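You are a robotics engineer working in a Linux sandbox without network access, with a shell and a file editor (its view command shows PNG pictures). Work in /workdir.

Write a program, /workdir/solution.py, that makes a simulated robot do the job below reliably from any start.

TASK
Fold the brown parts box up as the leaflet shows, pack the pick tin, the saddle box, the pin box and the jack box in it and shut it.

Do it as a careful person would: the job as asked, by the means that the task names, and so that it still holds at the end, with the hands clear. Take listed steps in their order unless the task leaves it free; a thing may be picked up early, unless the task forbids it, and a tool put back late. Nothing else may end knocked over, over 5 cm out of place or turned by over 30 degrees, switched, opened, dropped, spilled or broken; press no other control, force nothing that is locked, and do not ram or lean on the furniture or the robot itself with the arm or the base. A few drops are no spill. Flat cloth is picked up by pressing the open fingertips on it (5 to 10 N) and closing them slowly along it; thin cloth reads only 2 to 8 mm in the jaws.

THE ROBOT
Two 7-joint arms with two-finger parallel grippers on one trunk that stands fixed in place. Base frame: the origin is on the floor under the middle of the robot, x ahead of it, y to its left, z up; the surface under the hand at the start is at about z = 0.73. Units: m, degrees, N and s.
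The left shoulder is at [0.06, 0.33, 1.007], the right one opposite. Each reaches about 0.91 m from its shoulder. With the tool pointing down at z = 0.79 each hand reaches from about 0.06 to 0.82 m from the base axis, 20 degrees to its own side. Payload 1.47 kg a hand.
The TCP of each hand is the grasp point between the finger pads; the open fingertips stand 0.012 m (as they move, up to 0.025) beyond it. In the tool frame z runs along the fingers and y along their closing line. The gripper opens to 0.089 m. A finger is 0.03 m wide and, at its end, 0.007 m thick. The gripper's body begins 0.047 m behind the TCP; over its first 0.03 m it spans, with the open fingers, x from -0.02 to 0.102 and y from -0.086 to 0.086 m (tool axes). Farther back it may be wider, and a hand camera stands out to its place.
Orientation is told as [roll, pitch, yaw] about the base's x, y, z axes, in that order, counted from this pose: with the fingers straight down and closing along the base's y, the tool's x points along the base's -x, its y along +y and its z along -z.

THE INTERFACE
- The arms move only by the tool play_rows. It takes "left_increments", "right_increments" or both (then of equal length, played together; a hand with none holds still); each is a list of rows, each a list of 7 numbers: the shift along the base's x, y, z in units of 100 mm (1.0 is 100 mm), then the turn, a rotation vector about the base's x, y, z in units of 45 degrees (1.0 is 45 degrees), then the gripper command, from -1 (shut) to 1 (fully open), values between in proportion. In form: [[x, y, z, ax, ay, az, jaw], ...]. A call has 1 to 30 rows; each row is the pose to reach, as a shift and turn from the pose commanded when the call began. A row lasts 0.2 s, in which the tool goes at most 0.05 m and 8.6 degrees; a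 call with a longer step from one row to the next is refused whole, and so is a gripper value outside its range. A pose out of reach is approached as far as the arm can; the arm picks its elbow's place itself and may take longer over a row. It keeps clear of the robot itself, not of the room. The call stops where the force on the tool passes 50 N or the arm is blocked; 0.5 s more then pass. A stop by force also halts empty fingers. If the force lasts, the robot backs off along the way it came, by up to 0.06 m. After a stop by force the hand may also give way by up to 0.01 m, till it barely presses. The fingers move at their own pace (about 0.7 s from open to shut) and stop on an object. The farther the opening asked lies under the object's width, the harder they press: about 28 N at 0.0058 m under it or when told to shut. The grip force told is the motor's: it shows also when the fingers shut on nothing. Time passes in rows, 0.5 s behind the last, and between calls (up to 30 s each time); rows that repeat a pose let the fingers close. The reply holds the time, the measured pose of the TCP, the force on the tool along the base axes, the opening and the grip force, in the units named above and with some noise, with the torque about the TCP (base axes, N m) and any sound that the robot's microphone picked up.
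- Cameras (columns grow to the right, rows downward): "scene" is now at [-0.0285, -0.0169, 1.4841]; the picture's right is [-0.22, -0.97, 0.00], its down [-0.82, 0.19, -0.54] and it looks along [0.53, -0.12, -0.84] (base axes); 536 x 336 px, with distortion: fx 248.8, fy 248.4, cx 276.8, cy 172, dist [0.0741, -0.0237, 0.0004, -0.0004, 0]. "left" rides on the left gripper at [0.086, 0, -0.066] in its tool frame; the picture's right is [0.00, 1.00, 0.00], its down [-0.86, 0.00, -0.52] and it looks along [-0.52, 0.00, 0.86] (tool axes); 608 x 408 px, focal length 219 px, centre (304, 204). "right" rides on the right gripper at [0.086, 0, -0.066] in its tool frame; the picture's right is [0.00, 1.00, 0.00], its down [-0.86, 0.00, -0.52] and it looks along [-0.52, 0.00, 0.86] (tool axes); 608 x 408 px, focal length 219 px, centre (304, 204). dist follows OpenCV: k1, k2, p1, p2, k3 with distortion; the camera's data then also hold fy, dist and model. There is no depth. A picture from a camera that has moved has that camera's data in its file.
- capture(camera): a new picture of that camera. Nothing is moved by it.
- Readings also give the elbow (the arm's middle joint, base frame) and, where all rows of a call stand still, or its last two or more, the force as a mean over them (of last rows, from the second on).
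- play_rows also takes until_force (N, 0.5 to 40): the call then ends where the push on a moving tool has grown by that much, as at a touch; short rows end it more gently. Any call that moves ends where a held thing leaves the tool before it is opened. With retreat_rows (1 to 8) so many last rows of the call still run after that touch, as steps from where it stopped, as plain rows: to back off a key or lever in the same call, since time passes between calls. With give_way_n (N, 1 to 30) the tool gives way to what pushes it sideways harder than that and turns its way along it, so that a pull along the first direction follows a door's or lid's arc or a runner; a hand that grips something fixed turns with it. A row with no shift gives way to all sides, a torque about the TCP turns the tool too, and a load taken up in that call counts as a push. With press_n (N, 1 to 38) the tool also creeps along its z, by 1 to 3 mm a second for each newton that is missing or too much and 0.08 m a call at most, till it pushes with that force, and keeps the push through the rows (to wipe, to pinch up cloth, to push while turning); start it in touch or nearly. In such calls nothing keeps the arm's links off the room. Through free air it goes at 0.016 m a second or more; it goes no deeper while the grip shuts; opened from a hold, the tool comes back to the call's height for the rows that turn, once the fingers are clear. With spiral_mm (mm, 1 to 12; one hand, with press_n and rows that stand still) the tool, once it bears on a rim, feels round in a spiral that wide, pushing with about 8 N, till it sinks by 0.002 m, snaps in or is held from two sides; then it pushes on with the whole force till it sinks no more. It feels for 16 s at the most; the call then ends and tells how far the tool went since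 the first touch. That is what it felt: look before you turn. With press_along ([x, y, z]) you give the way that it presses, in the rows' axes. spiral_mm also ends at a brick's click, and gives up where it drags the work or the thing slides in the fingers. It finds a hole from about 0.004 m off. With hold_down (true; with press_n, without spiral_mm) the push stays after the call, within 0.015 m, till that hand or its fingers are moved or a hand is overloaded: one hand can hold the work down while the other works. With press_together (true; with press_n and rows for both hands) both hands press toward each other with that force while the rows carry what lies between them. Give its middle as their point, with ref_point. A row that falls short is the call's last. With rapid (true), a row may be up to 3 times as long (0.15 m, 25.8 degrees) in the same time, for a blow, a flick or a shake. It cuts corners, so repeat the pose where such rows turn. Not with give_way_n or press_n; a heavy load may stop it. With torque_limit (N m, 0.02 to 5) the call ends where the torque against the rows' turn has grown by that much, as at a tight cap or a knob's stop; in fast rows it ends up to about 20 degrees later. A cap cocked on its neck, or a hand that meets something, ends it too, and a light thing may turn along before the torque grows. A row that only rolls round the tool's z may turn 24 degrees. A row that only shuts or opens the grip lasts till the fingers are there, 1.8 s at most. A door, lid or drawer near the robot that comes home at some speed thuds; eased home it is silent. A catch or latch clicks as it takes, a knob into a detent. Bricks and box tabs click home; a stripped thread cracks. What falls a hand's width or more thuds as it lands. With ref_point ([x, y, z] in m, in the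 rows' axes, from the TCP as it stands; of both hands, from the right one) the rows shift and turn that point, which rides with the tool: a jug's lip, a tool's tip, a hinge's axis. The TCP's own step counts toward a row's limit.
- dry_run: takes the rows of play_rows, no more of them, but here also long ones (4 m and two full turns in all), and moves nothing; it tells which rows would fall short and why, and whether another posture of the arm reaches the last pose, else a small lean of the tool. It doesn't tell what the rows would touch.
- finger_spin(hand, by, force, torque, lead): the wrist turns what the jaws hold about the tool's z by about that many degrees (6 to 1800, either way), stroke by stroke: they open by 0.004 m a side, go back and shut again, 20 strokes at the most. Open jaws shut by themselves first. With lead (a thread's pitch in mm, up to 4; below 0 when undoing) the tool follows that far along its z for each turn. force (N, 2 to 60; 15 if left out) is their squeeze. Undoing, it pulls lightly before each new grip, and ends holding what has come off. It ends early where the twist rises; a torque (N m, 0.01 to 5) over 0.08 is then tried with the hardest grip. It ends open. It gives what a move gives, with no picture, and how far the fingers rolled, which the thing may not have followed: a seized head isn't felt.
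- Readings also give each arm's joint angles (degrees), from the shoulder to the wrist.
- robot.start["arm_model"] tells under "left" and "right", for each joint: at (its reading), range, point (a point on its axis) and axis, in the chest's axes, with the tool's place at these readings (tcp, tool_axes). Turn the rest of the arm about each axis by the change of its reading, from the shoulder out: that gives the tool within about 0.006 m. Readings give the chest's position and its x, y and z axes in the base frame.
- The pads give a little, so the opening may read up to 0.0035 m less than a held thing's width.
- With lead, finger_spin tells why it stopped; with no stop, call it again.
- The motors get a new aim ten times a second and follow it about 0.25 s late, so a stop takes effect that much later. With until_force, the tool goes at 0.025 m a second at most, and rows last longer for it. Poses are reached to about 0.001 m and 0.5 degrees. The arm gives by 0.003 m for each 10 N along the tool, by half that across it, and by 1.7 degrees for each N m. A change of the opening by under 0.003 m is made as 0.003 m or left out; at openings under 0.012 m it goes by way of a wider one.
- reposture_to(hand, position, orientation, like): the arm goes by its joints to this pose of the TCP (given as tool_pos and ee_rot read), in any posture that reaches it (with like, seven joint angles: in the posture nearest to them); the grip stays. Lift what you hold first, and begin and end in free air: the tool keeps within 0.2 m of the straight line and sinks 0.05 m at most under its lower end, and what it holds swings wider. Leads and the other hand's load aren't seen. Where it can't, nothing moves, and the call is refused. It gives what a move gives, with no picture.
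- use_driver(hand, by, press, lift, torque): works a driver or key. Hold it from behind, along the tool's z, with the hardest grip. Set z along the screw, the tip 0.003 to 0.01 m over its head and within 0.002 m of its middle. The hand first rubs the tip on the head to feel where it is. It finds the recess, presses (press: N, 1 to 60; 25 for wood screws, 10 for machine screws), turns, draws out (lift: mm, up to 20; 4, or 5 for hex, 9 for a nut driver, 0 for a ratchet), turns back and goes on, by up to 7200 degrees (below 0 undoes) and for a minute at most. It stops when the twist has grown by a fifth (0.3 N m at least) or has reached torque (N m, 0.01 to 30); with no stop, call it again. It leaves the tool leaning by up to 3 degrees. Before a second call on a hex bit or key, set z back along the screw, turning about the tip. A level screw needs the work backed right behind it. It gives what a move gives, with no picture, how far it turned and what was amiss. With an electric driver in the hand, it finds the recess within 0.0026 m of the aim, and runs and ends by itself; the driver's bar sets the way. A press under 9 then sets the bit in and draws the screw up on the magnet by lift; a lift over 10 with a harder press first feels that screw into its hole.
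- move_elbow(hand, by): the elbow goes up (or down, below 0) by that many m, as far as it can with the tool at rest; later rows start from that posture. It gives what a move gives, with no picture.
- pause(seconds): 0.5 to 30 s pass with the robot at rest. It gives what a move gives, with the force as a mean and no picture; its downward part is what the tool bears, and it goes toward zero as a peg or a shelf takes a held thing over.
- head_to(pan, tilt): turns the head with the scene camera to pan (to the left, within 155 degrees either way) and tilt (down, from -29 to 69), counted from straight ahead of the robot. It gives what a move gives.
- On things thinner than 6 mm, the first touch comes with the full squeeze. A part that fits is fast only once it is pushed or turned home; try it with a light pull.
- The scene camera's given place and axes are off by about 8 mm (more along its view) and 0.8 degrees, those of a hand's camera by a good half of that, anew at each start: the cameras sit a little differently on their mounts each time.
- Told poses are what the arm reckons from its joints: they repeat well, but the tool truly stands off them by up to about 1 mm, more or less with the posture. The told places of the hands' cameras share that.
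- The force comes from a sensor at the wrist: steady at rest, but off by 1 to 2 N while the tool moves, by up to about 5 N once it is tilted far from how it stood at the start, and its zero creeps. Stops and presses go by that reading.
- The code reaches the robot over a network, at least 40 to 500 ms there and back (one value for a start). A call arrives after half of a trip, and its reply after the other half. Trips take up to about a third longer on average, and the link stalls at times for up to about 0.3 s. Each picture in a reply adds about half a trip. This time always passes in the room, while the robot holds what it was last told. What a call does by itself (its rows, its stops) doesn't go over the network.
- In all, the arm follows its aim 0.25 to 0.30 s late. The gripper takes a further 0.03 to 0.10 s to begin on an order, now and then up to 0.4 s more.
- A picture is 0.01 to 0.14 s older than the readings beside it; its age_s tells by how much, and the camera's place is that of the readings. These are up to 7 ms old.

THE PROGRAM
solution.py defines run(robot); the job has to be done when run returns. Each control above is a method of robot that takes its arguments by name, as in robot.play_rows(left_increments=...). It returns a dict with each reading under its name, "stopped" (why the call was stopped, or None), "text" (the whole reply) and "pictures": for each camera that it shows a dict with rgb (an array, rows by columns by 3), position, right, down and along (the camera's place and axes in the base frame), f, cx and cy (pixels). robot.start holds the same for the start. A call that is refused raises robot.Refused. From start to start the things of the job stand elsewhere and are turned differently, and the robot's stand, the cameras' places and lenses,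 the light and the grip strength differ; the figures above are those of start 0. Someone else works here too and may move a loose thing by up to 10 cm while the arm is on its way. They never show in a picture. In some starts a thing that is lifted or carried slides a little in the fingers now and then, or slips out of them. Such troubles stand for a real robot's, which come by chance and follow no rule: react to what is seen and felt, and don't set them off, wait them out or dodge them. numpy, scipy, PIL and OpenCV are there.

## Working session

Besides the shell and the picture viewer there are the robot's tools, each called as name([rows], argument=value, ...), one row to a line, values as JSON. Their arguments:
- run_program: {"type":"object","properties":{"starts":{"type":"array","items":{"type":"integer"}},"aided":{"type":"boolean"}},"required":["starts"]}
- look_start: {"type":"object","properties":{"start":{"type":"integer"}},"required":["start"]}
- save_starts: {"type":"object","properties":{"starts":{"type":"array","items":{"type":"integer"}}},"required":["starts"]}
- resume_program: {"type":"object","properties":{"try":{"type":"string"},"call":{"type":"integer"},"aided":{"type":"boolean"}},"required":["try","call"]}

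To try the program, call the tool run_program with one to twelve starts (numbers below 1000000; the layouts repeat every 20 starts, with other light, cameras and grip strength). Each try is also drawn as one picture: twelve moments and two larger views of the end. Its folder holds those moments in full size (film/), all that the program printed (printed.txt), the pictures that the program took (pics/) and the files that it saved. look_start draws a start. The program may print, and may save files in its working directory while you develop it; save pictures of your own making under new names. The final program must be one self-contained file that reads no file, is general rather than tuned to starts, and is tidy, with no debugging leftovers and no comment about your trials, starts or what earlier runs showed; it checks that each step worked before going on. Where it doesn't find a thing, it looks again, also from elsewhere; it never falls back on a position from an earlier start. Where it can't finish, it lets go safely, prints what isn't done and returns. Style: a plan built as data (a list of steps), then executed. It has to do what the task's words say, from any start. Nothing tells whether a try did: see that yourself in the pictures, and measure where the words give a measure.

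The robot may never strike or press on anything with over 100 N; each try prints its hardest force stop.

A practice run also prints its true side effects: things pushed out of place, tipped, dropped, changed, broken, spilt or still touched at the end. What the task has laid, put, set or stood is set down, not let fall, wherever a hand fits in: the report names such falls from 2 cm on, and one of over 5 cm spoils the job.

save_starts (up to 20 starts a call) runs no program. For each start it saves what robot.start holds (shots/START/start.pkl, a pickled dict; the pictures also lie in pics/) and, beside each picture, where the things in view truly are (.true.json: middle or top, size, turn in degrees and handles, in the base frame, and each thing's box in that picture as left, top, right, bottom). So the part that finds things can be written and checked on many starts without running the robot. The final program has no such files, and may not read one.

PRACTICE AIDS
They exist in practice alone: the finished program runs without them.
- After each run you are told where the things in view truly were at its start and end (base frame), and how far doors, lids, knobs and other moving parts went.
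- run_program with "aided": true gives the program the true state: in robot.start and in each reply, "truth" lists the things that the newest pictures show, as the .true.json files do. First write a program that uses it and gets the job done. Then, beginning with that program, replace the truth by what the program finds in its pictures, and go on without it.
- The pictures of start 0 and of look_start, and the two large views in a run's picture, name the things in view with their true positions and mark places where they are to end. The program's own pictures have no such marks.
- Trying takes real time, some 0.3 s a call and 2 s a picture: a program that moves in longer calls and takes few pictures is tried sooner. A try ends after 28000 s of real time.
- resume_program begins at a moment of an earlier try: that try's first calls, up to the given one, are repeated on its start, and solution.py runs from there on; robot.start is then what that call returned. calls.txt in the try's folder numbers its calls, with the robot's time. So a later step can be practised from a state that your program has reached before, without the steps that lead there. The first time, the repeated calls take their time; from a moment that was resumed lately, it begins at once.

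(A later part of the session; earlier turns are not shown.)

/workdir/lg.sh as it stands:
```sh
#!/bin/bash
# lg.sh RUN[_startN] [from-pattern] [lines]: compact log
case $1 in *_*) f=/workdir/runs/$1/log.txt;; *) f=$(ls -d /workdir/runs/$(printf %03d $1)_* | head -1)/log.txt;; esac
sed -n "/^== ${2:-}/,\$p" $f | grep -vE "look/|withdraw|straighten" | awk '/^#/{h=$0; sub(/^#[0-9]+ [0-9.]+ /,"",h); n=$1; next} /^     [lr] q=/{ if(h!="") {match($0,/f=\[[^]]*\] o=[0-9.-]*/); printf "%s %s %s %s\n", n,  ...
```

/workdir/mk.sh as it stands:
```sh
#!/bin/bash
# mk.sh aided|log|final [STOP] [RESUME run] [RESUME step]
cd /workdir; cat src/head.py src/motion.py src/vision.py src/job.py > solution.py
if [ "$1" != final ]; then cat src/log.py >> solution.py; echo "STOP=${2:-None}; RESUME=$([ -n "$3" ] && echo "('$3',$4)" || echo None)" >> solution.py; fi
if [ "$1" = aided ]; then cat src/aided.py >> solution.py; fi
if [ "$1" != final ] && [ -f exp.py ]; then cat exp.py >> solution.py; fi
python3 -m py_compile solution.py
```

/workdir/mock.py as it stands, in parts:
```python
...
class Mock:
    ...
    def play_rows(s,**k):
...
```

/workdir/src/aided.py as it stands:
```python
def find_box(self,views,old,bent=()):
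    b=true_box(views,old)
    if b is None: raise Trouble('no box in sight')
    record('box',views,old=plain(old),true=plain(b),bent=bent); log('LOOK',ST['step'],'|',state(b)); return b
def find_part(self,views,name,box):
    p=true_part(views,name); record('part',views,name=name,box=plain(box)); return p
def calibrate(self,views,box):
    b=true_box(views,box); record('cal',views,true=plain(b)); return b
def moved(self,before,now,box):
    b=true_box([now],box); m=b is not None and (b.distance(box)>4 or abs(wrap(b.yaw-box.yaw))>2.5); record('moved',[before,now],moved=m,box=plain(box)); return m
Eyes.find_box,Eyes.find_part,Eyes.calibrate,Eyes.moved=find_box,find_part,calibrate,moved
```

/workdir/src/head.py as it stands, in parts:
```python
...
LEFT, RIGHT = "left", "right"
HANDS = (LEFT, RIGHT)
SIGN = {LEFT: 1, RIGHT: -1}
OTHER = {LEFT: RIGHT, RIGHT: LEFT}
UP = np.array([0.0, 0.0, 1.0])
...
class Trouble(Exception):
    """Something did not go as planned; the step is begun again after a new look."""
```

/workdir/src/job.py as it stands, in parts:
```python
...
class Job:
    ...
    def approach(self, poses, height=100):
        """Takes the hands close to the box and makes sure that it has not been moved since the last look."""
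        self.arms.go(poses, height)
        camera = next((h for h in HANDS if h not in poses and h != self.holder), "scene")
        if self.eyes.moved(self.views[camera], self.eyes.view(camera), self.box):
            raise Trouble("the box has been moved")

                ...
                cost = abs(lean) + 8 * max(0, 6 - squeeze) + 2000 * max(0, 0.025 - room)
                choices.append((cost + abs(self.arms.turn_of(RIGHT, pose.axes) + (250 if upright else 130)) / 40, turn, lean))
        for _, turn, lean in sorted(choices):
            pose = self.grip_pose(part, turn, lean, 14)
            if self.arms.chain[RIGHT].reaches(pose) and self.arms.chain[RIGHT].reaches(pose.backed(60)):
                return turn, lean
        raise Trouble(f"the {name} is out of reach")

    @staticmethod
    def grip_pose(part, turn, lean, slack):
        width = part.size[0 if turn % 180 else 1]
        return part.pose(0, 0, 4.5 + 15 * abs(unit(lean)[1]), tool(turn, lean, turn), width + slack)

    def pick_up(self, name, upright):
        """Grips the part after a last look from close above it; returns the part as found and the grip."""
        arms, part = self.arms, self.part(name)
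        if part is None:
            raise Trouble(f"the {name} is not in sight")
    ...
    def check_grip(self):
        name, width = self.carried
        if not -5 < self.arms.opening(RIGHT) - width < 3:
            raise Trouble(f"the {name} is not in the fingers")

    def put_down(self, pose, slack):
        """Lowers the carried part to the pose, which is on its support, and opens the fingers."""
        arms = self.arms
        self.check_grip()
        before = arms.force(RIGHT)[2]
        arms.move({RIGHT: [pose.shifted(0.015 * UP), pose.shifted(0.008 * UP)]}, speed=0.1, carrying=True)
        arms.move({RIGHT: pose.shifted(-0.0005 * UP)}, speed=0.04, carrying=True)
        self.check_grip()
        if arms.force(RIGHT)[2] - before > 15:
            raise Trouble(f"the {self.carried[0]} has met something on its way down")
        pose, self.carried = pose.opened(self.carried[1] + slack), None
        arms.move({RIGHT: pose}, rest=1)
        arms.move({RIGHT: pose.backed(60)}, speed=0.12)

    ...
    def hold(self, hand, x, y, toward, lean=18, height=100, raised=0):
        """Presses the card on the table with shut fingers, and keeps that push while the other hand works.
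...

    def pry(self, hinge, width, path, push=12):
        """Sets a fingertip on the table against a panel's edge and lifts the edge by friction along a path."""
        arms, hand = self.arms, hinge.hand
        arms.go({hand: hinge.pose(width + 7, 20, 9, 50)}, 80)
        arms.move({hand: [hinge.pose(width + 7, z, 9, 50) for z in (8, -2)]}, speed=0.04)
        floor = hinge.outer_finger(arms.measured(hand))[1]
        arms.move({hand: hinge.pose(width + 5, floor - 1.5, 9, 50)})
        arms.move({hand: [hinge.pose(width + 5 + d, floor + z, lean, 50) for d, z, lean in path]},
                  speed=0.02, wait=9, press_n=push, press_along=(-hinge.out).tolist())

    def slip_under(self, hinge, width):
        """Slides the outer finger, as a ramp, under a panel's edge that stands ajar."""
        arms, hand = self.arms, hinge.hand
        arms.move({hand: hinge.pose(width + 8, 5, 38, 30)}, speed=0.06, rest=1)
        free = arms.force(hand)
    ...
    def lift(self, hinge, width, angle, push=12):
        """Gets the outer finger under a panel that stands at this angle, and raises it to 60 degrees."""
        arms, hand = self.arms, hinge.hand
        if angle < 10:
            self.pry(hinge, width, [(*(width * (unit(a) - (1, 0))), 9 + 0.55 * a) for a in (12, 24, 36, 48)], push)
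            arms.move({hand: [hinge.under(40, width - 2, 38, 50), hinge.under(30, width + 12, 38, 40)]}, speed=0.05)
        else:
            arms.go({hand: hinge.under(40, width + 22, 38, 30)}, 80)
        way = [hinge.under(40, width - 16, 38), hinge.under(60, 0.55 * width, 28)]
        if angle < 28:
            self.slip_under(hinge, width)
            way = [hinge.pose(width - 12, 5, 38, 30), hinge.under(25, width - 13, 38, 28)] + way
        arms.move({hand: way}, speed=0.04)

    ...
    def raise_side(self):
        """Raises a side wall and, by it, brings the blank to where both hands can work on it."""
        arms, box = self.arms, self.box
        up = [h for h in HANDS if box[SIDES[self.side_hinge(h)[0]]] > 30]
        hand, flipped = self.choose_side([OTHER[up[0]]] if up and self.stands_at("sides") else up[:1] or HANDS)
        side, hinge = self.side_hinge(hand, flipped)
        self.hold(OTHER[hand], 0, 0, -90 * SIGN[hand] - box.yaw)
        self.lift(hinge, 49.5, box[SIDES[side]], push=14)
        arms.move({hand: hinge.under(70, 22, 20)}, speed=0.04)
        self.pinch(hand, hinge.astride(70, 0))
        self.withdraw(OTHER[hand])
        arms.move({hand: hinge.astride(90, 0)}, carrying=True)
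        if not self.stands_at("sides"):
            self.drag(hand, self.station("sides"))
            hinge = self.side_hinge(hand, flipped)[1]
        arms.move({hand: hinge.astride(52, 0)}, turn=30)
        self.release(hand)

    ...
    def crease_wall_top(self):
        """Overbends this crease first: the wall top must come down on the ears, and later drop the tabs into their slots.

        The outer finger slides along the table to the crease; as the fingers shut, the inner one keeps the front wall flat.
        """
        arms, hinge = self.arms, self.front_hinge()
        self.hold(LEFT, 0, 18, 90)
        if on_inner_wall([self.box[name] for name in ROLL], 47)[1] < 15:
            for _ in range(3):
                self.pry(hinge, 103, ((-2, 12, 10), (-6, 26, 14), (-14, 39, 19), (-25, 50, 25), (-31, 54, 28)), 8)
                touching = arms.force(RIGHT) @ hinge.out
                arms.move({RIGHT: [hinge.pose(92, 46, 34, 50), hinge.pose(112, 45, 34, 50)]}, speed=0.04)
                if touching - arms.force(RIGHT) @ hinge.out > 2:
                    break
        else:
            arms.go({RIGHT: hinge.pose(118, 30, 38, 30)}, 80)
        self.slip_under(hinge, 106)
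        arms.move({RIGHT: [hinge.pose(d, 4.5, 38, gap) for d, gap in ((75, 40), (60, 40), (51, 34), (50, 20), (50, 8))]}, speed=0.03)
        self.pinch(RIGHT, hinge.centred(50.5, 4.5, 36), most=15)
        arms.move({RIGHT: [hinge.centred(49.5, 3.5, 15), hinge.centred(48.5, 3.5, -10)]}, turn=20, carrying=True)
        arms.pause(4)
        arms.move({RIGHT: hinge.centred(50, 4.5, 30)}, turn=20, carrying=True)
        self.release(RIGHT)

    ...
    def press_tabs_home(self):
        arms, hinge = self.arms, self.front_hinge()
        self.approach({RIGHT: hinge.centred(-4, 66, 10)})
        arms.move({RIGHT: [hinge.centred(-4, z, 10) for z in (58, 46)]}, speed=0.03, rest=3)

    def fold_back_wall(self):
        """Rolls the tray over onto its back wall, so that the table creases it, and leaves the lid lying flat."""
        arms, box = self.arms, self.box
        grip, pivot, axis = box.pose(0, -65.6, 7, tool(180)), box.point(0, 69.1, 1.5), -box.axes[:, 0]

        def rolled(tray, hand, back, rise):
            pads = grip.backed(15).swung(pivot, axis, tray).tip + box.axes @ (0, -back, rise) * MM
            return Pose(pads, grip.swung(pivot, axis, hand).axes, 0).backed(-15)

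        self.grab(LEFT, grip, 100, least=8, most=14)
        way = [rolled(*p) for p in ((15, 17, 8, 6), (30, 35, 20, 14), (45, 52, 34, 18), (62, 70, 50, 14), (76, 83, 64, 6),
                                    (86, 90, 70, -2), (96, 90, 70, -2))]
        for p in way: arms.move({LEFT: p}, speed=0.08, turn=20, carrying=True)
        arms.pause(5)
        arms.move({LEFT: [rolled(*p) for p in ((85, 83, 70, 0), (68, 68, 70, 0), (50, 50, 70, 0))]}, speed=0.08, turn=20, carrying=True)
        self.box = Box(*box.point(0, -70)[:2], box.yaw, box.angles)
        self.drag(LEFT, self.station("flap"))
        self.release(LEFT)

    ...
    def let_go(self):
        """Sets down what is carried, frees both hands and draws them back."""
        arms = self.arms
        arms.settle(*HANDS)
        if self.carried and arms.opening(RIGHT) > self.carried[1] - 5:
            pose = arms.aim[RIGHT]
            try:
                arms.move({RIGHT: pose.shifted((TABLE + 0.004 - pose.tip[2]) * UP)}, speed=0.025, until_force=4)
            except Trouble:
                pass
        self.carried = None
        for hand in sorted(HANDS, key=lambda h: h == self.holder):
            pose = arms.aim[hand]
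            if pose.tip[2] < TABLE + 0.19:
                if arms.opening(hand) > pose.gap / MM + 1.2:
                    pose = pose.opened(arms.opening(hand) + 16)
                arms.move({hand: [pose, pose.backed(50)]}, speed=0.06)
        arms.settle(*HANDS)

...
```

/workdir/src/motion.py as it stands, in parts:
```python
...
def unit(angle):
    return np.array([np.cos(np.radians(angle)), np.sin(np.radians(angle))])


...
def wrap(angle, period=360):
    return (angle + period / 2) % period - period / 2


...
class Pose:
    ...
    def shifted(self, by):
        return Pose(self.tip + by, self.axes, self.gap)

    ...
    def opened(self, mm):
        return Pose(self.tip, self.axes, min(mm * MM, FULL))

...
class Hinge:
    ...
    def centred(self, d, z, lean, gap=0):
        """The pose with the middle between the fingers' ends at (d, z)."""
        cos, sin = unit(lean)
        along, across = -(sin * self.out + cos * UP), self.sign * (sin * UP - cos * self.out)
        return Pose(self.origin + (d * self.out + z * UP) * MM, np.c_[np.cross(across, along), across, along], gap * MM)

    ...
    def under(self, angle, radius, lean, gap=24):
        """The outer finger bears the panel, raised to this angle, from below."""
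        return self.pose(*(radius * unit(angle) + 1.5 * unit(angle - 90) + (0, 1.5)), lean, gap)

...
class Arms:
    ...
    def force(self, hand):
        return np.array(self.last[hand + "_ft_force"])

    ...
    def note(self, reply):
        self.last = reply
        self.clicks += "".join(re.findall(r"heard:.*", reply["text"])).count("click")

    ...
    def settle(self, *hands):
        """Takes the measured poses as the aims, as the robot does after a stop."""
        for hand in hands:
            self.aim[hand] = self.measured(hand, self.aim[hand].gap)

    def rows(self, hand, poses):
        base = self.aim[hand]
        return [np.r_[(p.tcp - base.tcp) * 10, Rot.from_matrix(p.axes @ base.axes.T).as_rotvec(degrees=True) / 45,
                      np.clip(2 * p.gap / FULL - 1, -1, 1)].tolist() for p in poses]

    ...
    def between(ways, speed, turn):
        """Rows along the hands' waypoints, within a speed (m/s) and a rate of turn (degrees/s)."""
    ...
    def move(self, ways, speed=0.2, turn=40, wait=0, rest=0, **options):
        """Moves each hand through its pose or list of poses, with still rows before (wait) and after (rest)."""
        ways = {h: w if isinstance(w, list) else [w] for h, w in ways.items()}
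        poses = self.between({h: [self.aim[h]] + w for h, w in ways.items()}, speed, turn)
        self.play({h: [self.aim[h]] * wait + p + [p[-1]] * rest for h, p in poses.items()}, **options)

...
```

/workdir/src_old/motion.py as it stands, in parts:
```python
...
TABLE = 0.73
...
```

```bash
cd /workdir; ./lg.sh 077_start4 "set the jack" 16; ./lg.sh 077_start6 "raise the first" 36 | grep -v "/hold"; ./lg.sh 077_start2 "fold the back wall" 32;  ./lg.sh 077_start2 "pack the saddle" 24
```

```text
== set the jack box aside (after call 65)
#66 set_aside/pick_up/go    r f=[0.2, 0.1, -0.2] o=74.1
#68 set_aside/pick_up    r f=[0.2, 0.1, -0.3] o=67.1
#69 set_aside/pick_up    r f=[0.1, -0.1, -0.5] o=54.1
#70 set_aside/go    r f=[-0.1, 0.0, -0.8] o=54.1
#71 set_aside/put_down    r f=[-0.8, -0.2, 4.5] o=54.1
#72 set_aside/put_down    r f=[-7.7, 0.4, 20.0] o=54.1
#73 let_go ['until_force'] stopped in row 2 (right hand): the force on the r f=[-0.6, -0.4, 1.3] o=54.1
#74 let_go    r f=[0.1, -0.3, -0.2] o=70.5
LOOK set the jack box aside | (526,233,-46) 
== raise the first side (after call 79)
#84 raise_side/hold/approach/go    r f=[-0.2, -0.3, -0.3] o=0.0
#86 raise_side/hold    r f=[-4.1, -4.7, 16.3] o=0.0
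#87 raise_side/hold    r f=[1.3, 2.2, 12.5] o=0.0
#88 raise_side/hold ['press_n', 'press_along', 'hold_down']   r f=[-5.1, -4.7, 26.0] o=0.0
#89 raise_side/lift/pry/go    l f=[-0.5, 0.2, -0.1] o=49.7
== raise the first side (after call 87)
#97 raise_side/lift/pry/go    r f=[-0.2, -0.2, 0.2] o=49.6
#98 raise_side/lift/pry    r f=[-0.9, -1.5, 4.1] o=50.0
#99 raise_side/lift/pry    r f=[-0.6, -2.3, 3.8] o=50.0
#100 raise_side/lift/pry ['press_n', 'press_along']   r f=[4.9, -10.1, 8.7] o=51.3
     T RS=57 [489, 95, 731, -37.0, 0]
#101 raise_side/lift    r f=[-0.2, -0.3, 0.0] o=40.5
     T RS=23 [489, 95, 731, -37.0, 0]
#102 raise_side/lift/slip_under    r f=[0.6, -1.9, 3.3] o=30.3
     T RS=0 [489, 95, 731, -37.0, 0]
#103 raise_side/lift/slip_under    r f=[4.5, -3.9, 6.6] o=30.3
#104 raise_side/lift    r f=[-0.5, -0.4, 0.2] o=24.5
     T RS=10 [489, 95, 731, -37.0, 0]
#105 raise_side    r f=[-0.3, -0.2, 0.2] o=24.5
#106 raise_side/pinch    r f=[-0.4, -0.2, 0.1] o=0.0
#107 let_go    r f=[-0.2, -0.4, 0.2] o=0.0
#108 let_go    l f=[1.1, 0.0, -0.6] o=0.0
LOOK raise the first side | (487,99,-37) RS=10
#124 raise_side/lift/go    r f=[-0.3, -0.4, 0.1] o=29.9
#125 raise_side/lift/slip_under    r f=[-0.2, -0.5, 0.0] o=29.9
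#126 raise_side/lift/slip_under    r f=[1.5, -1.7, 0.5] o=30.3
     T RS=18 [489, 98, 731, -37.0, 0]
#127 raise_side/lift    r f=[3.9, -2.6, -0.3] o=24.5
     T RS=61 [489, 98, 731, -37.0, 0]
#128 raise_side    r f=[4.0, -2.8, 1.1] o=24.5
     T RS=69 [489, 98, 731, -37.0, 0]
#129 raise_side/pinch    r f=[1.3, -4.2, 2.8] o=3.1
#132 raise_side    r f=[-1.1, 0.1, 4.0] o=2.7
== fold the back wall up (after call 283)
#284 fold_back_wall/grab/approach/go    l f=[-0.4, -1.6, 0.3] o=36.0
#286 fold_back_wall/grab    l f=[-0.4, -1.3, -0.3] o=36.0
#287 fold_back_wall/grab/pinch    l f=[0.3, -1.4, 1.3] o=9.3
#288 fold_back_wall    l f=[0.1, -1.0, 1.3] o=9.3
     T BW=10 LID=5 [438, 21, 754, -1.0, 15]
#289 fold_back_wall    l f=[0.5, -0.1, 4.6] o=10.5
     T BW=16 LID=15 [438, 17, 780, -1.0, 31]
#290 fold_back_wall    l f=[0.8, 0.1, 5.5] o=13.3
     T BW=18 LID=25 [438, 16, 799, 0.0, 43]
#291 fold_back_wall    l f=[-1.8, -2.2, 12.0] o=19.2
     T RBE=79 BW=22 LID=31 [438, 25, 811, -1.0, 52]
#292 fold_back_wall    l f=[1.1, -2.8, 5.9] o=9.3
     T LBE=88 RBE=88 WT=77 IW=103 BW=75 LID=10 [437, 9, 805, -1.0, 81]
#293 fold_back_wall    l f=[1.8, -3.2, 8.6] o=9.3
     T BW=89 [437, 17, 801, -1.0, 89]
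#294 fold_back_wall    l f=[2.0, -7.7, 17.5] o=9.3
#295 fold_back_wall/pause ['seconds']   l f=[1.6, -7.4, 17.5] o=9.3
#296 fold_back_wall    l f=[0.0, -2.3, 1.9] o=9.3
     T LBE=86 RBE=86 BW=49 [437, -18, 785, -1.0, 49]
#297 fold_back_wall/drag    l f=[0.2, -1.7, 2.1] o=9.3
#298 fold_back_wall/release    l f=[0.5, -1.9, 1.4] o=40.3
     T IW=102 BW=43 [450, -41, 779, 0.0, 43]
LOOK fold the back wall up | (450,-60,-0) RBE=85 WT=77 BW=43 LID=10 IW=102 TR=43 LBE=85
== bring the flap to the left hand (after call 304)
== fold the lid's flap (after call 304)
#305 hold_lid/hold/approach/go    r f=[-0.6, -0.5, -0.5] o=0.0
#307 fold_flap/hold_lid/hold    r f=[-6.9, -11.1, 26.0] o=0.0
#308 fold_flap/hold_lid/hold    r f=[2.0, 1.9, 18.3] o=0.0
#309 fold_flap/hold_lid/hold ['press_n', 'press_along', 'hold_down']   r f=[-0.8, -2.7, 27.8] o=0.0
#310 square_up/lift/pry/go    l f=[0.2, -1.4, 0.3] o=49.9
#311 fold_flap/square_up/lift/pry    l f=[-2.0, -0.2, 5.6] o=50.8
== pack the saddle box (after call 405)
#406 pack/pick_up/go    r f=[-0.2, -0.2, -0.2] o=78.4
#408 pack/pick_up    r f=[-0.3, 0.0, 0.0] o=72.5
#409 pack/pick_up    r f=[-0.5, -0.1, -0.8] o=58.0
#410 pack/go  stopped in row 10 (right hand): the held thing left the tool; r f=[-0.1, -0.2, -0.2] o=50.5
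#411 let_go    r f=[-0.4, -0.4, -0.1] o=50.5
LOOK pack the saddle box | (451,-29,0) 
#416 pack/pick_up/go    r f=[-0.4, 0.1, 0.0] o=78.4
#418 pack/pick_up    r f=[-0.2, -0.1, -0.2] o=73.5
#419 pack/pick_up    r f=[0.0, -0.1, -0.6] o=58.0
#420 pack/go    r f=[-0.2, -0.3, -1.2] o=58.0
#422 pack    r f=[-0.4, -0.3, -0.5] o=58.0
#423 pack/put_down    r f=[-0.4, 0.0, -0.6] o=58.0
#424 pack/put_down    r f=[-0.4, -0.4, -0.8] o=58.0
#425 pack/put_down    r f=[-0.2, -0.1, 0.1] o=63.9
#426 pack/put_down    r f=[-0.2, 0.2, 0.1] o=63.9
LOOK pack the saddle box | (451,-29,0) 
== pack the pin box (after call 430)
#431 pack/pick_up/go    r f=[-0.3, -0.4, 0.3] o=71.6
#433 pack/pick_up    r f=[-0.1, 0.0, -0.1] o=66.0
#434 pack/pick_up    r f=[-0.4, -0.3, -0.3] o=51.2
#435 pack/go    r f=[-0.3, -0.1, -0.3] o=51.2
#437 pack    r f=[-0.3, -0.1, 0.0] o=51.2
#438 pack/put_down    r f=[-0.4, 0.2, -0.4] o=51.2
```

```bash
cd /workdir; python3 - <<'EOF'
p='src/job.py'; s=open(p).read()
def rep(a,b,n=1):
    global s
    assert s.count(a)>=1,a
    s=s.replace(a,b)
rep('''        before = arms.force(RIGHT)[2]
        arms.move({RIGHT: [pose.shifted(0.015 * UP), pose.shifted(0.008 * UP)]}, speed=0.1, carrying=True)
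        arms.move({RIGHT: pose.shifted(-0.0005 * UP)}, speed=0.04, carrying=True)
        self.check_grip()
        if arms.force(RIGHT)[2] - before > 15:
            raise Trouble(f"the {self.carried[0]} has met something on its way down")
        pose, self.carried = pose.opened(self.carried[1] + slack), None
''','''        arms.move({RIGHT: pose.shifted(0.021 * UP)}, speed=0.1, carrying=True)
        arms.lower(RIGHT, pose.tip[2] - 0.0005)
        self.check_grip()
        if arms.aim[RIGHT].tip[2] > pose.tip[2] + 0.013:
            raise Trouble(f"the {self.carried[0]} has met something on its way down")
        pose, self.carried = arms.aim[RIGHT].opened(self.carried[1] + slack), None
''')
rep('''            pose = arms.aim[RIGHT]
            try:
                arms.move({RIGHT: pose.shifted((TABLE + 0.004 - pose.tip[2]) * UP)}, speed=0.025, until_force=4)
            except Trouble:
                pass
''','''            arms.lower(RIGHT, TABLE + 0.004)
''')
rep('''    def pry(self, hinge, width, path, push=12):
        """Sets a fingertip on the table against a panel's edge and lifts the edge by friction along a path."""
''','''    def pry(self, hinge, width, path, retreat, push):
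        """Sets a fingertip on the table against a panel's edge and lifts the edge by friction along a path.

        Tells whether the edge stayed on the finger to the end.
        """
''')
rep('''press_n=push, press_along=(-hinge.out).tolist())
''','''press_n=push, press_along=(-hinge.out).tolist())
        loaded = arms.force(hand)
        arms.move({hand: retreat}, speed=0.045)
        arms.settle(hand)
        return (loaded - arms.force(hand)) @ hinge.out > 2
''')
rep('''            self.pry(hinge, width, [(*(width * (unit(a) - (1, 0))), 9 + 0.55 * a) for a in (12, 24, 36, 48)], push)
            arms.move({hand: [hinge.under(40, width - 2, 38, 50), hinge.under(30, width + 12, 38, 40)]}, speed=0.05)
''','''            path = [(*(width * (unit(a) - (1, 0))), 9 + 0.55 * a) for a in (12, 24, 36, 48)]
            self.pry(hinge, width, path, [hinge.under(40, width + 2, 38, 50), hinge.under(30, width + 20, 38, 40)], push)
''')
rep('''            for _ in range(3):
                self.pry(hinge, 103, ((-2, 12, 10), (-6, 26, 14), (-14, 39, 19), (-25, 50, 25), (-31, 54, 28)), 8)
                touching = arms.force(RIGHT) @ hinge.out
                arms.move({RIGHT: [hinge.pose(92, 46, 34, 50), hinge.pose(112, 45, 34, 50)]}, speed=0.04)
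                if touching - arms.force(RIGHT) @ hinge.out > 2:
                    break
''','''            path = (-2, 12, 10), (-6, 26, 14), (-14, 39, 19), (-25, 50, 25), (-31, 54, 28)
            for _ in range(3):
                if self.pry(hinge, 103, path, [hinge.pose(92, 46, 34, 50), hinge.pose(114, 45, 34, 50)], 8):
                    break
''')
rep("self.hold(OTHER[hand], 0, 0, -90 * SIGN[hand] - box.yaw)","""away = 90 + 90 * side
        self.hold(OTHER[hand], 0, 0, away + np.clip(wrap(-90 * SIGN[hand] - box.yaw - away), -25, 25))""")
rep('''        self.approach({RIGHT: hinge.centred(-4, 66, 10)})
        arms.move({RIGHT: [hinge.centred(-4, z, 10) for z in (58, 46)]}, speed=0.03, rest=3)
''','''        self.approach({RIGHT: hinge.centred(-7.5, 66, 0)})
        arms.move({RIGHT: [hinge.centred(-7.5, z, 0) for z in (58, 45)]}, speed=0.03, rest=3)
''')
rep('''(45, 52, 34, 18), (62, 70, 50, 14), (76, 83, 64, 6),''','''(45, 52, 34, 20), (62, 70, 50, 22), (76, 83, 64, 12),''')
open(p,'w').write(s)
p='src/motion.py'; s=open(p).read()
rep('''    @staticmethod
    def turn_of(''','''    def lower(self, hand, height):
        """Goes straight down to a height, or until the hand or its load touches something."""
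        pose = self.aim[hand]
        poses = self.between({hand: [pose, pose.shifted((height - pose.tip[2]) * UP)]}, 0.025, 40)[hand][:30]
        self.note(self.robot.play_rows(**{hand + "_increments": self.rows(hand, poses)}, until_force=6))
        self.settle(*(HANDS if self.last["stopped"] else [hand]))

    @staticmethod
    def turn_of(''')
open(p,'w').write(s)
EOF
./mk.sh aided
```

```text
(no output)
```

run_program(starts=[10,8,15,16,18], aided=true)

```text
start 10: the program ran to its end; ended at 982 s after 548 calls; force stops 4, the hardest at 50 N; side effects: none; picture: runs/078_start10/film.png
truly, at the start (base frame, m): brown parts box middle [0.527, 0.101, 0.732], turned -30.0 degrees; pick tin middle [0.631, -0.115, 0.738], turned 94.0 degrees; brown parts box inside top [0.528, 0.103, 0.733], turned -30.0 degrees; saddle box middle [0.694, -0.202, 0.738], turned -174.0 degrees; pin box middle [0.559, -0.152, 0.738], turned 62.0 degrees; jack box middle [0.761, -0.03, 0.739], turned 43.0 degrees; brown parts box left side middle [0.431, 0.157, 0.732], turned to -0.0 degrees (shut 90.0, open 0.0); brown parts box left front ear middle [0.383, 0.075, 0.732], turned to -0.0 degrees (shut 90.0, open 0.0); brown parts box front wall middle [0.48, 0.02, 0.732], turned to -0.0 degrees (shut 90.0, open 0.0); brown parts box wall top middle [0.466, -0.004, 0.732], turned to 0.0 degrees (shut 90.0, open 0.0); brown parts box left back ear middle [0.478, 0.238, 0.732], turned to -0.0 degrees (shut 90.0, open 0.0); brown parts box inner wall middle [0.452, -0.028, 0.732], turned to 0.0 degrees (shut 90.0, open 0.0); brown parts box back wall middle [0.574, 0.182, 0.732], turned to -0.1 degrees (shut 90.0, open 0.0); thumb nut middle [0.658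, -0.572, 0.896], turned -90.0 degrees; brown parts box right side middle [0.623, 0.045, 0.732], turned to -0.0 degrees (shut 90.0, open 0.0); brown parts box right front ear middle [0.575, -0.037, 0.732], turned to -0.0 degrees (shut 90.0, open 0.0)
truly, at the end (base frame, m): brown parts box wall top middle [0.487, -0.099, 0.781], turned to 78.8 degrees (shut 90.0, open 0.0); brown parts box front wall middle [0.487, -0.102, 0.756], turned to 89.5 degrees (shut 90.0, open 0.0); folded teal t-shirt middle [0.683, 0.533, 0.761], turned -89.0 degrees; brown parts box inner wall middle [0.487, -0.095, 0.758], turned to 100.2 degrees (shut 90.0, open 0.0); brown parts box lid flap middle [0.487, -0.091, 0.759], turned to 87.4 degrees (shut 90.0, open 0.0); slide stand middle [0.443, 0.55, 0.759], turned -90.0 degrees; folded teal t-shirt middle [0.686, 0.537, 0.74], turned -91.0 degrees; thumb nut middle [0.658, -0.572, 0.896], turned -90.0 degrees; brown parts box lid middle [0.486, -0.026, 0.78], turned to 92.4 degrees (shut 90.0, open 0.0); brown parts box right lid wing middle [0.569, -0.028, 0.761], turned to 87.8 degrees (shut 90.0, open 0.0); brown parts box right side middle [0.573, -0.031, 0.756], turned to 89.3 degrees (shut 90.0, open 0.0); thumb nut middle [0.714, -0.572, 0.896], turned -90.0 degrees; brown parts box left lid wing middle [0.403, -0.031, 0.761], turned to 87.8 degrees (shut 90.0, open 0.0); brown parts box left side middle [0.399, -0.034, 0.756], turned to 89.3 degrees (shut 90.0, open 0.0); brass slide middle [0.559, 0.695, 0.76], turned -90.0 degrees; guitar slide middle [0.502, 0.695, 0.76], turned -90.0 degrees
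truly, parts that move: brown parts box left side turns from 90 (shut) to 0 (open) degrees: -0 at the start, -0 to 148.2 on the way, 89.3 at the end; brown parts box left front ear turns from 90 (shut) to 0 (open) degrees: -0 at the start, -27.8 to 141.1 on the way, 89.6 at the end; brown parts box front wall turns from 90 (shut) to 0 (open) degrees: -0 at the start, -0 to 90.5 on the way, 89.5 at the end; brown parts box wall top turns from 90 (shut) to 0 (open) degrees: 0 at the start, 0 to 90.9 on the way, 78.8 at the end; brown parts box left back ear turns from 90 (shut) to 0 (open) degrees: -0 at the start, -27.8 to 139.5 on the way, 89.5 at the end; brown parts box inner wall turns from 90 (shut) to 0 (open) degrees: 0 at the start, -2.1 to 109.9 on the way, 100.2 at the end; brown parts box back wall turns from 90 (shut) to 0 (open) degrees: -0.1 at the start, -0.1 to 90.6 on the way, 88.1 at the end; brown parts box right side turns from 90 (shut) to 0 (open) degrees: -0 at the start, -0 to 148.4 on the way, 89.3 at the end
raise the first side: stopped in row 12 (right hand): the force on the tool passed its limit at 50 N (the readings are from after the stop); the commanded pose is now the measured one
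raise the first side: stopped in row 12 (right hand): the force on the tool passed its limit at 50 N (the readings are from after the stop); the commanded pose is now the measured one
raise the first side: stopped in row 15 (right hand): the force on the tool passed its limit at 50 N (the readings are from after the stop); the commanded pose is now the measured one
raise the first side: stopped in row 12 (right hand): the force on the tool passed its limit at 50 N (the readings are from after the stop); the commanded pose is now the measured one
The box is folded, packed and shut.
sim 981 calls 548

start 8: the program ran to its end; ended at 959 s after 474 calls; force stops 0; side effects: none; picture: runs/078_start8/film.png
truly, at the start (base frame, m): brown parts box middle [0.365, 0.145, 0.732], turned -45.0 degrees; pick tin middle [0.482, -0.04, 0.738], turned 28.0 degrees; brown parts box inside top [0.367, 0.146, 0.733], turned -45.0 degrees; saddle box middle [0.579, -0.193, 0.738], turned -82.0 degrees; pin box middle [0.569, 0.005, 0.738], turned 90.0 degrees; jack box middle [0.352, -0.156, 0.739], turned -95.0 degrees; brown parts box back wall middle [0.432, 0.211, 0.732], turned to -0.1 degrees (shut 90.0, open 0.0); brown parts box right back ear middle [0.51, 0.132, 0.732], turned to -0.0 degrees (shut 90.0, open 0.0); brown parts box right side middle [0.444, 0.066, 0.732], turned to -0.0 degrees (shut 90.0, open 0.0); brown parts box lid middle [0.495, 0.273, 0.731], turned to 0.1 degrees (shut 90.0, open 0.0); brown parts box right lid wing middle [0.568, 0.204, 0.731], turned to 0.0 degrees (shut 90.0, open 0.0); brown parts box front wall middle [0.299, 0.079, 0.732], turned to -0.0 degrees (shut 90.0, open 0.0); brown parts box left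 back ear middle [0.354, 0.289, 0.732], turned to -0.0 degrees (shut 90.0, open 0.0); brown parts box left side middle [0.287, 0.224, 0.732], turned to -0.0 degrees (shut 90.0, open 0.0); brown parts box right front ear middle [0.376, -0.001, 0.732], turned to -0.0 degrees (shut 90.0, open 0.0); brown parts box wall top middle [0.279, 0.059, 0.732], turned to 0.0 degrees (shut 90.0, open 0.0)
truly, at the end (base frame, m): thumb nut middle [0.508, -0.472, 0.896], turned -90.0 degrees; thumb nut middle [0.564, -0.472, 0.896], turned -90.0 degrees; brown parts box wall top middle [0.449, -0.097, 0.781], turned to 81.0 degrees (shut 90.0, open 0.0); brown parts box front wall middle [0.449, -0.101, 0.756], turned to 89.5 degrees (shut 90.0, open 0.0); brown parts box inner wall middle [0.449, -0.094, 0.757], turned to 98.0 degrees (shut 90.0, open 0.0); brown parts box lid flap middle [0.449, -0.089, 0.759], turned to 86.4 degrees (shut 90.0, open 0.0); valve middle [0.536, -0.548, 0.833], turned -90.0 degrees; valve cage middle [0.536, -0.56, 0.855], turned -90.0 degrees; brown parts box lid middle [0.449, -0.024, 0.78], turned to 93.3 degrees (shut 90.0, open 0.0); brown parts box right lid wing middle [0.532, -0.028, 0.761], turned to 87.8 degrees (shut 90.0, open 0.0); brown parts box right side middle [0.536, -0.032, 0.756], turned to 89.5 degrees (shut 90.0, open 0.0); folded teal t-shirt middle [0.533, 0.633, 0.761], turned -89.0 degrees; folded teal t-shirt middle [0.536, 0.637, 0.74], turned -91.0 degrees; valve amp middle [0.562, -0.56, 0.814], turned -90.0 degrees; burnt valve middle [0.536, -0.606, 0.833], turned -90.0 degrees; brown parts box left lid wing middle [0.367, -0.026, 0.761], turned to 87.8 degrees (shut 90.0, open 0.0)
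truly, parts that move: brown parts box back wall turns from 90 (shut) to 0 (open) degrees: -0.1 at the start, -0.6 to 90.6 on the way, 87.4 at the end; brown parts box right back ear turns from 90 (shut) to 0 (open) degrees: -0 at the start, -40.3 to 136.9 on the way, 89.4 at the end; brown parts box right side turns from 90 (shut) to 0 (open) degrees: -0 at the start, -0 to 151.4 on the way, 89.5 at the end; brown parts box lid turns from 90 (shut) to 0 (open) degrees: 0.1 at the start, -0.1 to 93.3 on the way, 93.3 at the end; brown parts box right lid wing turns from 90 (shut) to 0 (open) degrees: 0 at the start, 0 to 147.7 on the way, 87.8 at the end; brown parts box front wall turns from 90 (shut) to 0 (open) degrees: -0 at the start, -0 to 90.5 on the way, 89.5 at the end; brown parts box left back ear turns from 90 (shut) to 0 (open) degrees: -0 at the start, -32.4 to 138.5 on the way, 89.4 at the end; brown parts box left side turns from 90 (shut) to 0 (open) degrees: -0 at the start, -0 to 149.5 on the way, 88.8 at the end
The box is folded, packed and shut.
sim 957 calls 474

start 15: the program crashed; ended at 532 s after 309 calls; force stops 0; side effects: none; picture: runs/078_start15/film.png
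truly, at the start (base frame, m): brown parts box middle [0.505, 0.256, 0.732], turned 100.0 degrees; pick tin middle [0.461, -0.046, 0.738], turned 50.0 degrees; brown parts box inside top [0.503, 0.256, 0.733], turned 100.0 degrees; saddle box middle [0.54, -0.148, 0.738], turned 51.0 degrees; pin box middle [0.633, -0.023, 0.738], turned -57.0 degrees; jack box middle [0.678, -0.144, 0.739], turned 80.0 degrees; thumb nut middle [0.558, -0.422, 0.896], turned -90.0 degrees; brown parts box back wall middle [0.413, 0.24, 0.732], turned to -0.1 degrees (shut 90.0, open 0.0); brown parts box lid middle [0.325, 0.226, 0.731], turned to 0.1 degrees (shut 90.0, open 0.0); thumb nut middle [0.614, -0.422, 0.896], turned -90.0 degrees; brown parts box left back ear middle [0.432, 0.131, 0.732], turned to -0.0 degrees (shut 90.0, open 0.0); brown parts box right back ear middle [0.395, 0.35, 0.732], turned to -0.0 degrees (shut 90.0, open 0.0); brown parts box right lid wing middle [0.306, 0.324, 0.731], turned to 0.0 degrees (shut 90.0, open 0.0); brown parts box left lid wing middle [0.339, 0.126, 0.731], turned to 0.0 degrees (shut 90.0, open 0.0); brown parts box left side middle [0.523, 0.146, 0.732], turned to -0.0 degrees (shut 90.0, open 0.0); brown parts box right side middle [0.487, 0.366, 0.732], turned to -0.0 degrees (shut 90.0, open 0.0)
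truly, at the end (base frame, m): brown parts box middle [0.558, -0.006, 0.777], turned 78.0 degrees; pick tin middle [0.349, -0.435, 0.738], turned 90.0 degrees; brown parts box inside top [0.555, -0.006, 0.777], turned 78.0 degrees; saddle box middle [0.35, -0.345, 0.738], turned 90.0 degrees; pin box middle [0.439, -0.344, 0.738], turned 0.0 degrees; jack box middle [0.35, -0.525, 0.739], turned 90.0 degrees; thumb nut middle [0.558, -0.422, 0.896], turned -90.0 degrees; thumb nut middle [0.614, -0.422, 0.896], turned -90.0 degrees; brown parts box left side middle [0.524, -0.088, 0.795], turned to 88.5 degrees (shut 90.0, open 0.0); brown parts box right side middle [0.56, 0.082, 0.795], turned to 89.2 degrees (shut 90.0, open 0.0); brown parts box wall top middle [0.575, -0.01, 0.857], turned to 73.6 degrees (shut 90.0, open 0.0); valve middle [0.586, -0.498, 0.833], turned -90.0 degrees; valve cage middle [0.586, -0.51, 0.855], turned -90.0 degrees; brown parts box front wall middle [0.593, -0.014, 0.84], turned to 89.7 degrees (shut 90.0, open 0.0); brown parts box inner wall middle [0.587, -0.012, 0.837], turned to 105.3 degrees (shut 90.0, open 0.0); brown parts box right back ear middle [0.503, 0.066, 0.751], turned to 85.3 degrees (shut 90.0, open 0.0)
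truly, parts that move: brown parts box back wall turns from 90 (shut) to 0 (open) degrees: -0.1 at the start, -0.2 to 90.6 on the way, 40.7 at the end; brown parts box lid turns from 90 (shut) to 0 (open) degrees: 0.1 at the start, -0.1 to 35.6 on the way, 9.5 at the end; brown parts box left back ear turns from 90 (shut) to 0 (open) degrees: -0 at the start, -28 to 138.4 on the way, 84.5 at the end; brown parts box right back ear turns from 90 (shut) to 0 (open) degrees: -0 at the start, -29.3 to 136.3 on the way, 85.3 at the end; brown parts box right lid wing turns from 90 (shut) to 0 (open) degrees: 0 at the start, 0 to 0.6 on the way, 0.6 at the end; brown parts box left lid wing turns from 90 (shut) to 0 (open) degrees: 0 at the start, 0 to 0.7 on the way, 0.7 at the end; brown parts box left side turns from 90 (shut) to 0 (open) degrees: -0 at the start, -0 to 148.4 on the way, 88.5 at the end; brown parts box right side turns from 90 (shut) to 0 (open) degrees: -0 at the start, -0 to 148.7 on the way, 89.2 at the end
solution.py:1106: RuntimeWarning: Mean of empty slice.
  a=np.array([p[0] for p in pts])*MM; c=np.array([p[1] for p in pts]); am,cm=a.mean(0),c.mean(0); H=(a-am).T@(c-cm); yaw=b['yaw']
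  ret = ret.dtype.type(ret / rcount)
Traceback (most recent call last):
  File "solution.py", line 1140, in run
    _run(robot)
    ~~~~^^^^^^^
  File "solution.py", line 1056, in run
    if not job.carry_out(step):
           ~~~~~~~~~~~~~^^^^^^
  File "solution.py", line 1126, in carry
    ok=_co(self,step)
  File "solution.py", line 1010, in carry_out
    self.look(step.bends)
    ~~~~~~~~~^^^^^^^^^^^^
  File "solution.py", line 476, in look
    self.box = self.eyes.find_box(list(self.views.values()), self.box, bent)
               ~~~~~~~~~~~~~~~~~~^^^^^^^^^^^^^^^^^^^^^^^^^^^^^^^^^^^^^^^^^^^
  File "solution.py", line 1144, in find_box
    b=true_box(views,old)
  File "solution.py", line 1108, in true_box
    return Box(*(cm-rot('z',yaw)[:2,:2]@am),yaw,ang)
                    ~~~~~~~~~~~~~~~~~~~^~~
ValueError: matmul: Input operand 1 does not have enough dimensions (has 0, gufunc core with signature (n?,k),(k,m?)->(n?,m?) requires 1)

start 16: the program ran to its end; ended at 853 s after 482 calls; force stops 0; side effects: none; picture: runs/078_start16/film.png
truly, at the start (base frame, m): brown parts box middle [0.48, 0.164, 0.732], turned 112.0 degrees; pick tin middle [0.42, -0.188, 0.738], turned 47.0 degrees; brown parts box inside top [0.478, 0.163, 0.733], turned 112.0 degrees; saddle box middle [0.596, -0.101, 0.738], turned -77.0 degrees; pin box middle [0.539, -0.222, 0.738], turned -3.0 degrees; jack box middle [0.471, -0.107, 0.739], turned -159.0 degrees; brown parts box right side middle [0.438, 0.267, 0.732], turned to -0.0 degrees (shut 90.0, open 0.0); brown parts box right back ear middle [0.352, 0.232, 0.732], turned to -0.0 degrees (shut 90.0, open 0.0); brown parts box back wall middle [0.393, 0.129, 0.732], turned to -0.1 degrees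 (shut 90.0, open 0.0); brown parts box right lid wing middle [0.27, 0.188, 0.731], turned to 0.0 degrees (shut 90.0, open 0.0); brown parts box right front ear middle [0.526, 0.302, 0.732], turned to -0.0 degrees (shut 90.0, open 0.0); brown parts box lid middle [0.311, 0.096, 0.731], turned to 0.1 degrees (shut 90.0, open 0.0); brown parts box front wall middle [0.567, 0.199, 0.732], turned to -0.0 degrees (shut 90.0, open 0.0); brown parts box wall top middle [0.592, 0.21, 0.732], turned to 0.0 degrees (shut 90.0, open 0.0); brown parts box left side middle [0.521, 0.061, 0.732], turned to -0.0 degrees (shut 90.0, open 0.0); brown parts box left back ear middle [0.435, 0.026, 0.732], turned to -0.0 degrees (shut 90.0, open 0.0)
truly, at the end (base frame, m): thumb nut middle [0.558, -0.522, 0.896], turned -90.0 degrees; brown parts box wall top middle [0.449, -0.096, 0.781], turned to 80.6 degrees (shut 90.0, open 0.0); thumb nut middle [0.614, -0.522, 0.896], turned -90.0 degrees; brown parts box front wall middle [0.449, -0.1, 0.756], turned to 89.5 degrees (shut 90.0, open 0.0); brown parts box inner wall middle [0.449, -0.093, 0.757], turned to 98.4 degrees (shut 90.0, open 0.0); brown parts box lid flap middle [0.449, -0.089, 0.758], turned to 87.8 degrees (shut 90.0, open 0.0); folded teal t-shirt middle [0.583, 0.583, 0.761], turned -89.0 degrees; folded teal t-shirt middle [0.586, 0.587, 0.74], turned -91.0 degrees; brown parts box lid middle [0.449, -0.024, 0.779], turned to 92.1 degrees (shut 90.0, open 0.0); brown parts box right lid wing middle [0.532, -0.027, 0.761], turned to 87.8 degrees (shut 90.0, open 0.0); brown parts box right side middle [0.536, -0.031, 0.756], turned to 89.3 degrees (shut 90.0, open 0.0); valve middle [0.586, -0.598, 0.833],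 turned -90.0 degrees; valve cage middle [0.586, -0.61, 0.855], turned -90.0 degrees; brown parts box left lid wing middle [0.366, -0.027, 0.761], turned to 87.8 degrees (shut 90.0, open 0.0); slide stand middle [0.343, 0.6, 0.759], turned -90.0 degrees; brown parts box left side middle [0.362, -0.03, 0.756], turned to 89.3 degrees (shut 90.0, open 0.0)
truly, parts that move: brown parts box right side turns from 90 (shut) to 0 (open) degrees: -0 at the start, -0 to 148.5 on the way, 89.3 at the end; brown parts box right back ear turns from 90 (shut) to 0 (open) degrees: -0 at the start, -28.7 to 135.1 on the way, 89.5 at the end; brown parts box back wall turns from 90 (shut) to 0 (open) degrees: -0.1 at the start, -0.1 to 90.6 on the way, 88.8 at the end; brown parts box right lid wing turns from 90 (shut) to 0 (open) degrees: 0 at the start, 0 to 149.3 on the way, 87.8 at the end; brown parts box right front ear turns from 90 (shut) to 0 (open) degrees: -0 at the start, -28.2 to 135.6 on the way, 89.6 at the end; brown parts box lid turns from 90 (shut) to 0 (open) degrees: 0.1 at the start, 0 to 92.1 on the way, 92.1 at the end; brown parts box front wall turns from 90 (shut) to 0 (open) degrees: -0 at the start, -0 to 90.6 on the way, 89.5 at the end; brown parts box wall top turns from 90 (shut) to 0 (open) degrees: 0 at the start, 0 to 95.4 on the way, 80.6 at the end
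set the pin box aside: stopped in row 5 (right hand): the held thing left the tool; the commanded pose is now the measured one
The box is folded, packed and shut.
sim 852 calls 482

start 18: the program ran to its end; ended at 898 s after 477 calls; force stops 0; side effects: none; picture: runs/078_start18/film.png
truly, at the start (base frame, m): brown parts box middle [0.395, 0.051, 0.732], turned -44.0 degrees; pick tin middle [0.495, -0.27, 0.738], turned 45.0 degrees; brown parts box inside top [0.396, 0.052, 0.733], turned -44.0 degrees; saddle box middle [0.519, -0.178, 0.738], turned 66.0 degrees; pin box middle [0.423, -0.166, 0.738], turned -123.0 degrees; jack box middle [0.625, -0.244, 0.739], turned 25.0 degrees; brown parts box right front ear middle [0.408, -0.094, 0.732], turned to -0.0 degrees (shut 90.0, open 0.0); brown parts box front wall middle [0.329, -0.016, 0.732], turned to -0.0 degrees (shut 90.0, open 0.0); brown parts box right side middle [0.475, -0.026, 0.732], turned to -0.0 degrees (shut 90.0, open 0.0); brown parts box back wall middle [0.46, 0.119, 0.732], turned to -0.1 degrees (shut 90.0, open 0.0); brown parts box wall top middle [0.31, -0.036, 0.732], turned to 0.0 degrees (shut 90.0, open 0.0); brown parts box left side middle [0.315, 0.128, 0.732], turned to -0.0 degrees (shut 90.0, open 0.0); thumb nut middle [0.558, -0.622, 0.896], turned -90.0 degrees; brown parts box inner wall middle [0.291, -0.056, 0.732], turned to 0.0 degrees (shut 90.0, open 0.0); brown parts box left front ear middle [0.249, 0.06, 0.732], turned to -0.0 degrees (shut 90.0, open 0.0); brown parts box right back ear middle [0.539, 0.041, 0.732], turned to -0.0 degrees (shut 90.0, open 0.0)
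truly, at the end (base frame, m): folded teal t-shirt middle [0.583, 0.483, 0.761], turned -89.0 degrees; folded teal t-shirt middle [0.586, 0.487, 0.74], turned -91.0 degrees; brown parts box wall top middle [0.449, -0.098, 0.781], turned to 81.9 degrees (shut 90.0, open 0.0); brown parts box front wall middle [0.449, -0.101, 0.756], turned to 89.5 degrees (shut 90.0, open 0.0); brown parts box inner wall middle [0.449, -0.094, 0.757], turned to 97.1 degrees (shut 90.0, open 0.0); brown parts box lid flap middle [0.449, -0.09, 0.759], turned to 86.5 degrees (shut 90.0, open 0.0); slide stand middle [0.343, 0.5, 0.759], turned -90.0 degrees; brown parts box lid middle [0.45, -0.025, 0.78], turned to 93.2 degrees (shut 90.0, open 0.0); brown parts box right lid wing middle [0.532, -0.028, 0.761], turned to 87.8 degrees (shut 90.0, open 0.0); brown parts box right side middle [0.536, -0.033, 0.756], turned to 89.7 degrees (shut 90.0, open 0.0); guitar slide middle [0.516, 0.645, 0.76], turned -90.0 degrees; brass slide middle [0.459, 0.645, 0.76], turned -90.0 degrees; thumb nut middle [0.558, -0.622, 0.896], turned -90.0 degrees; guitar slide middle [0.402, 0.645, 0.76], turned -90.0 degrees; thumb nut middle [0.614, -0.622, 0.896], turned -90.0 degrees; brown parts box left side middle [0.363, -0.031, 0.756], turned to 89.3 degrees (shut 90.0, open 0.0)
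truly, parts that move: brown parts box right front ear turns from 90 (shut) to 0 (open) degrees: -0 at the start, -27.8 to 135.9 on the way, 89.6 at the end; brown parts box front wall turns from 90 (shut) to 0 (open) degrees: -0 at the start, -0 to 90.6 on the way, 89.5 at the end; brown parts box right side turns from 90 (shut) to 0 (open) degrees: -0 at the start, -0 to 148.3 on the way, 89.7 at the end; brown parts box back wall turns from 90 (shut) to 0 (open) degrees: -0.1 at the start, -0.1 to 90.6 on the way, 87.4 at the end; brown parts box wall top turns from 90 (shut) to 0 (open) degrees: 0 at the start, 0 to 94.4 on the way, 81.9 at the end; brown parts box left side turns from 90 (shut) to 0 (open) degrees: -0 at the start, -0 to 148.6 on the way, 89.3 at the end; brown parts box inner wall turns from 90 (shut) to 0 (open) degrees: 0 at the start, -1.6 to 108 on the way, 97.1 at the end; brown parts box left front ear turns from 90 (shut) to 0 (open) degrees: -0 at the start, -28.4 to 138.3 on the way, 89.6 at the end
pack the jack box: stopped in row 10 (right hand): the held thing left the tool; the commanded pose is now the measured one
The box is folded, packed and shut.
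sim 896 calls 477
```

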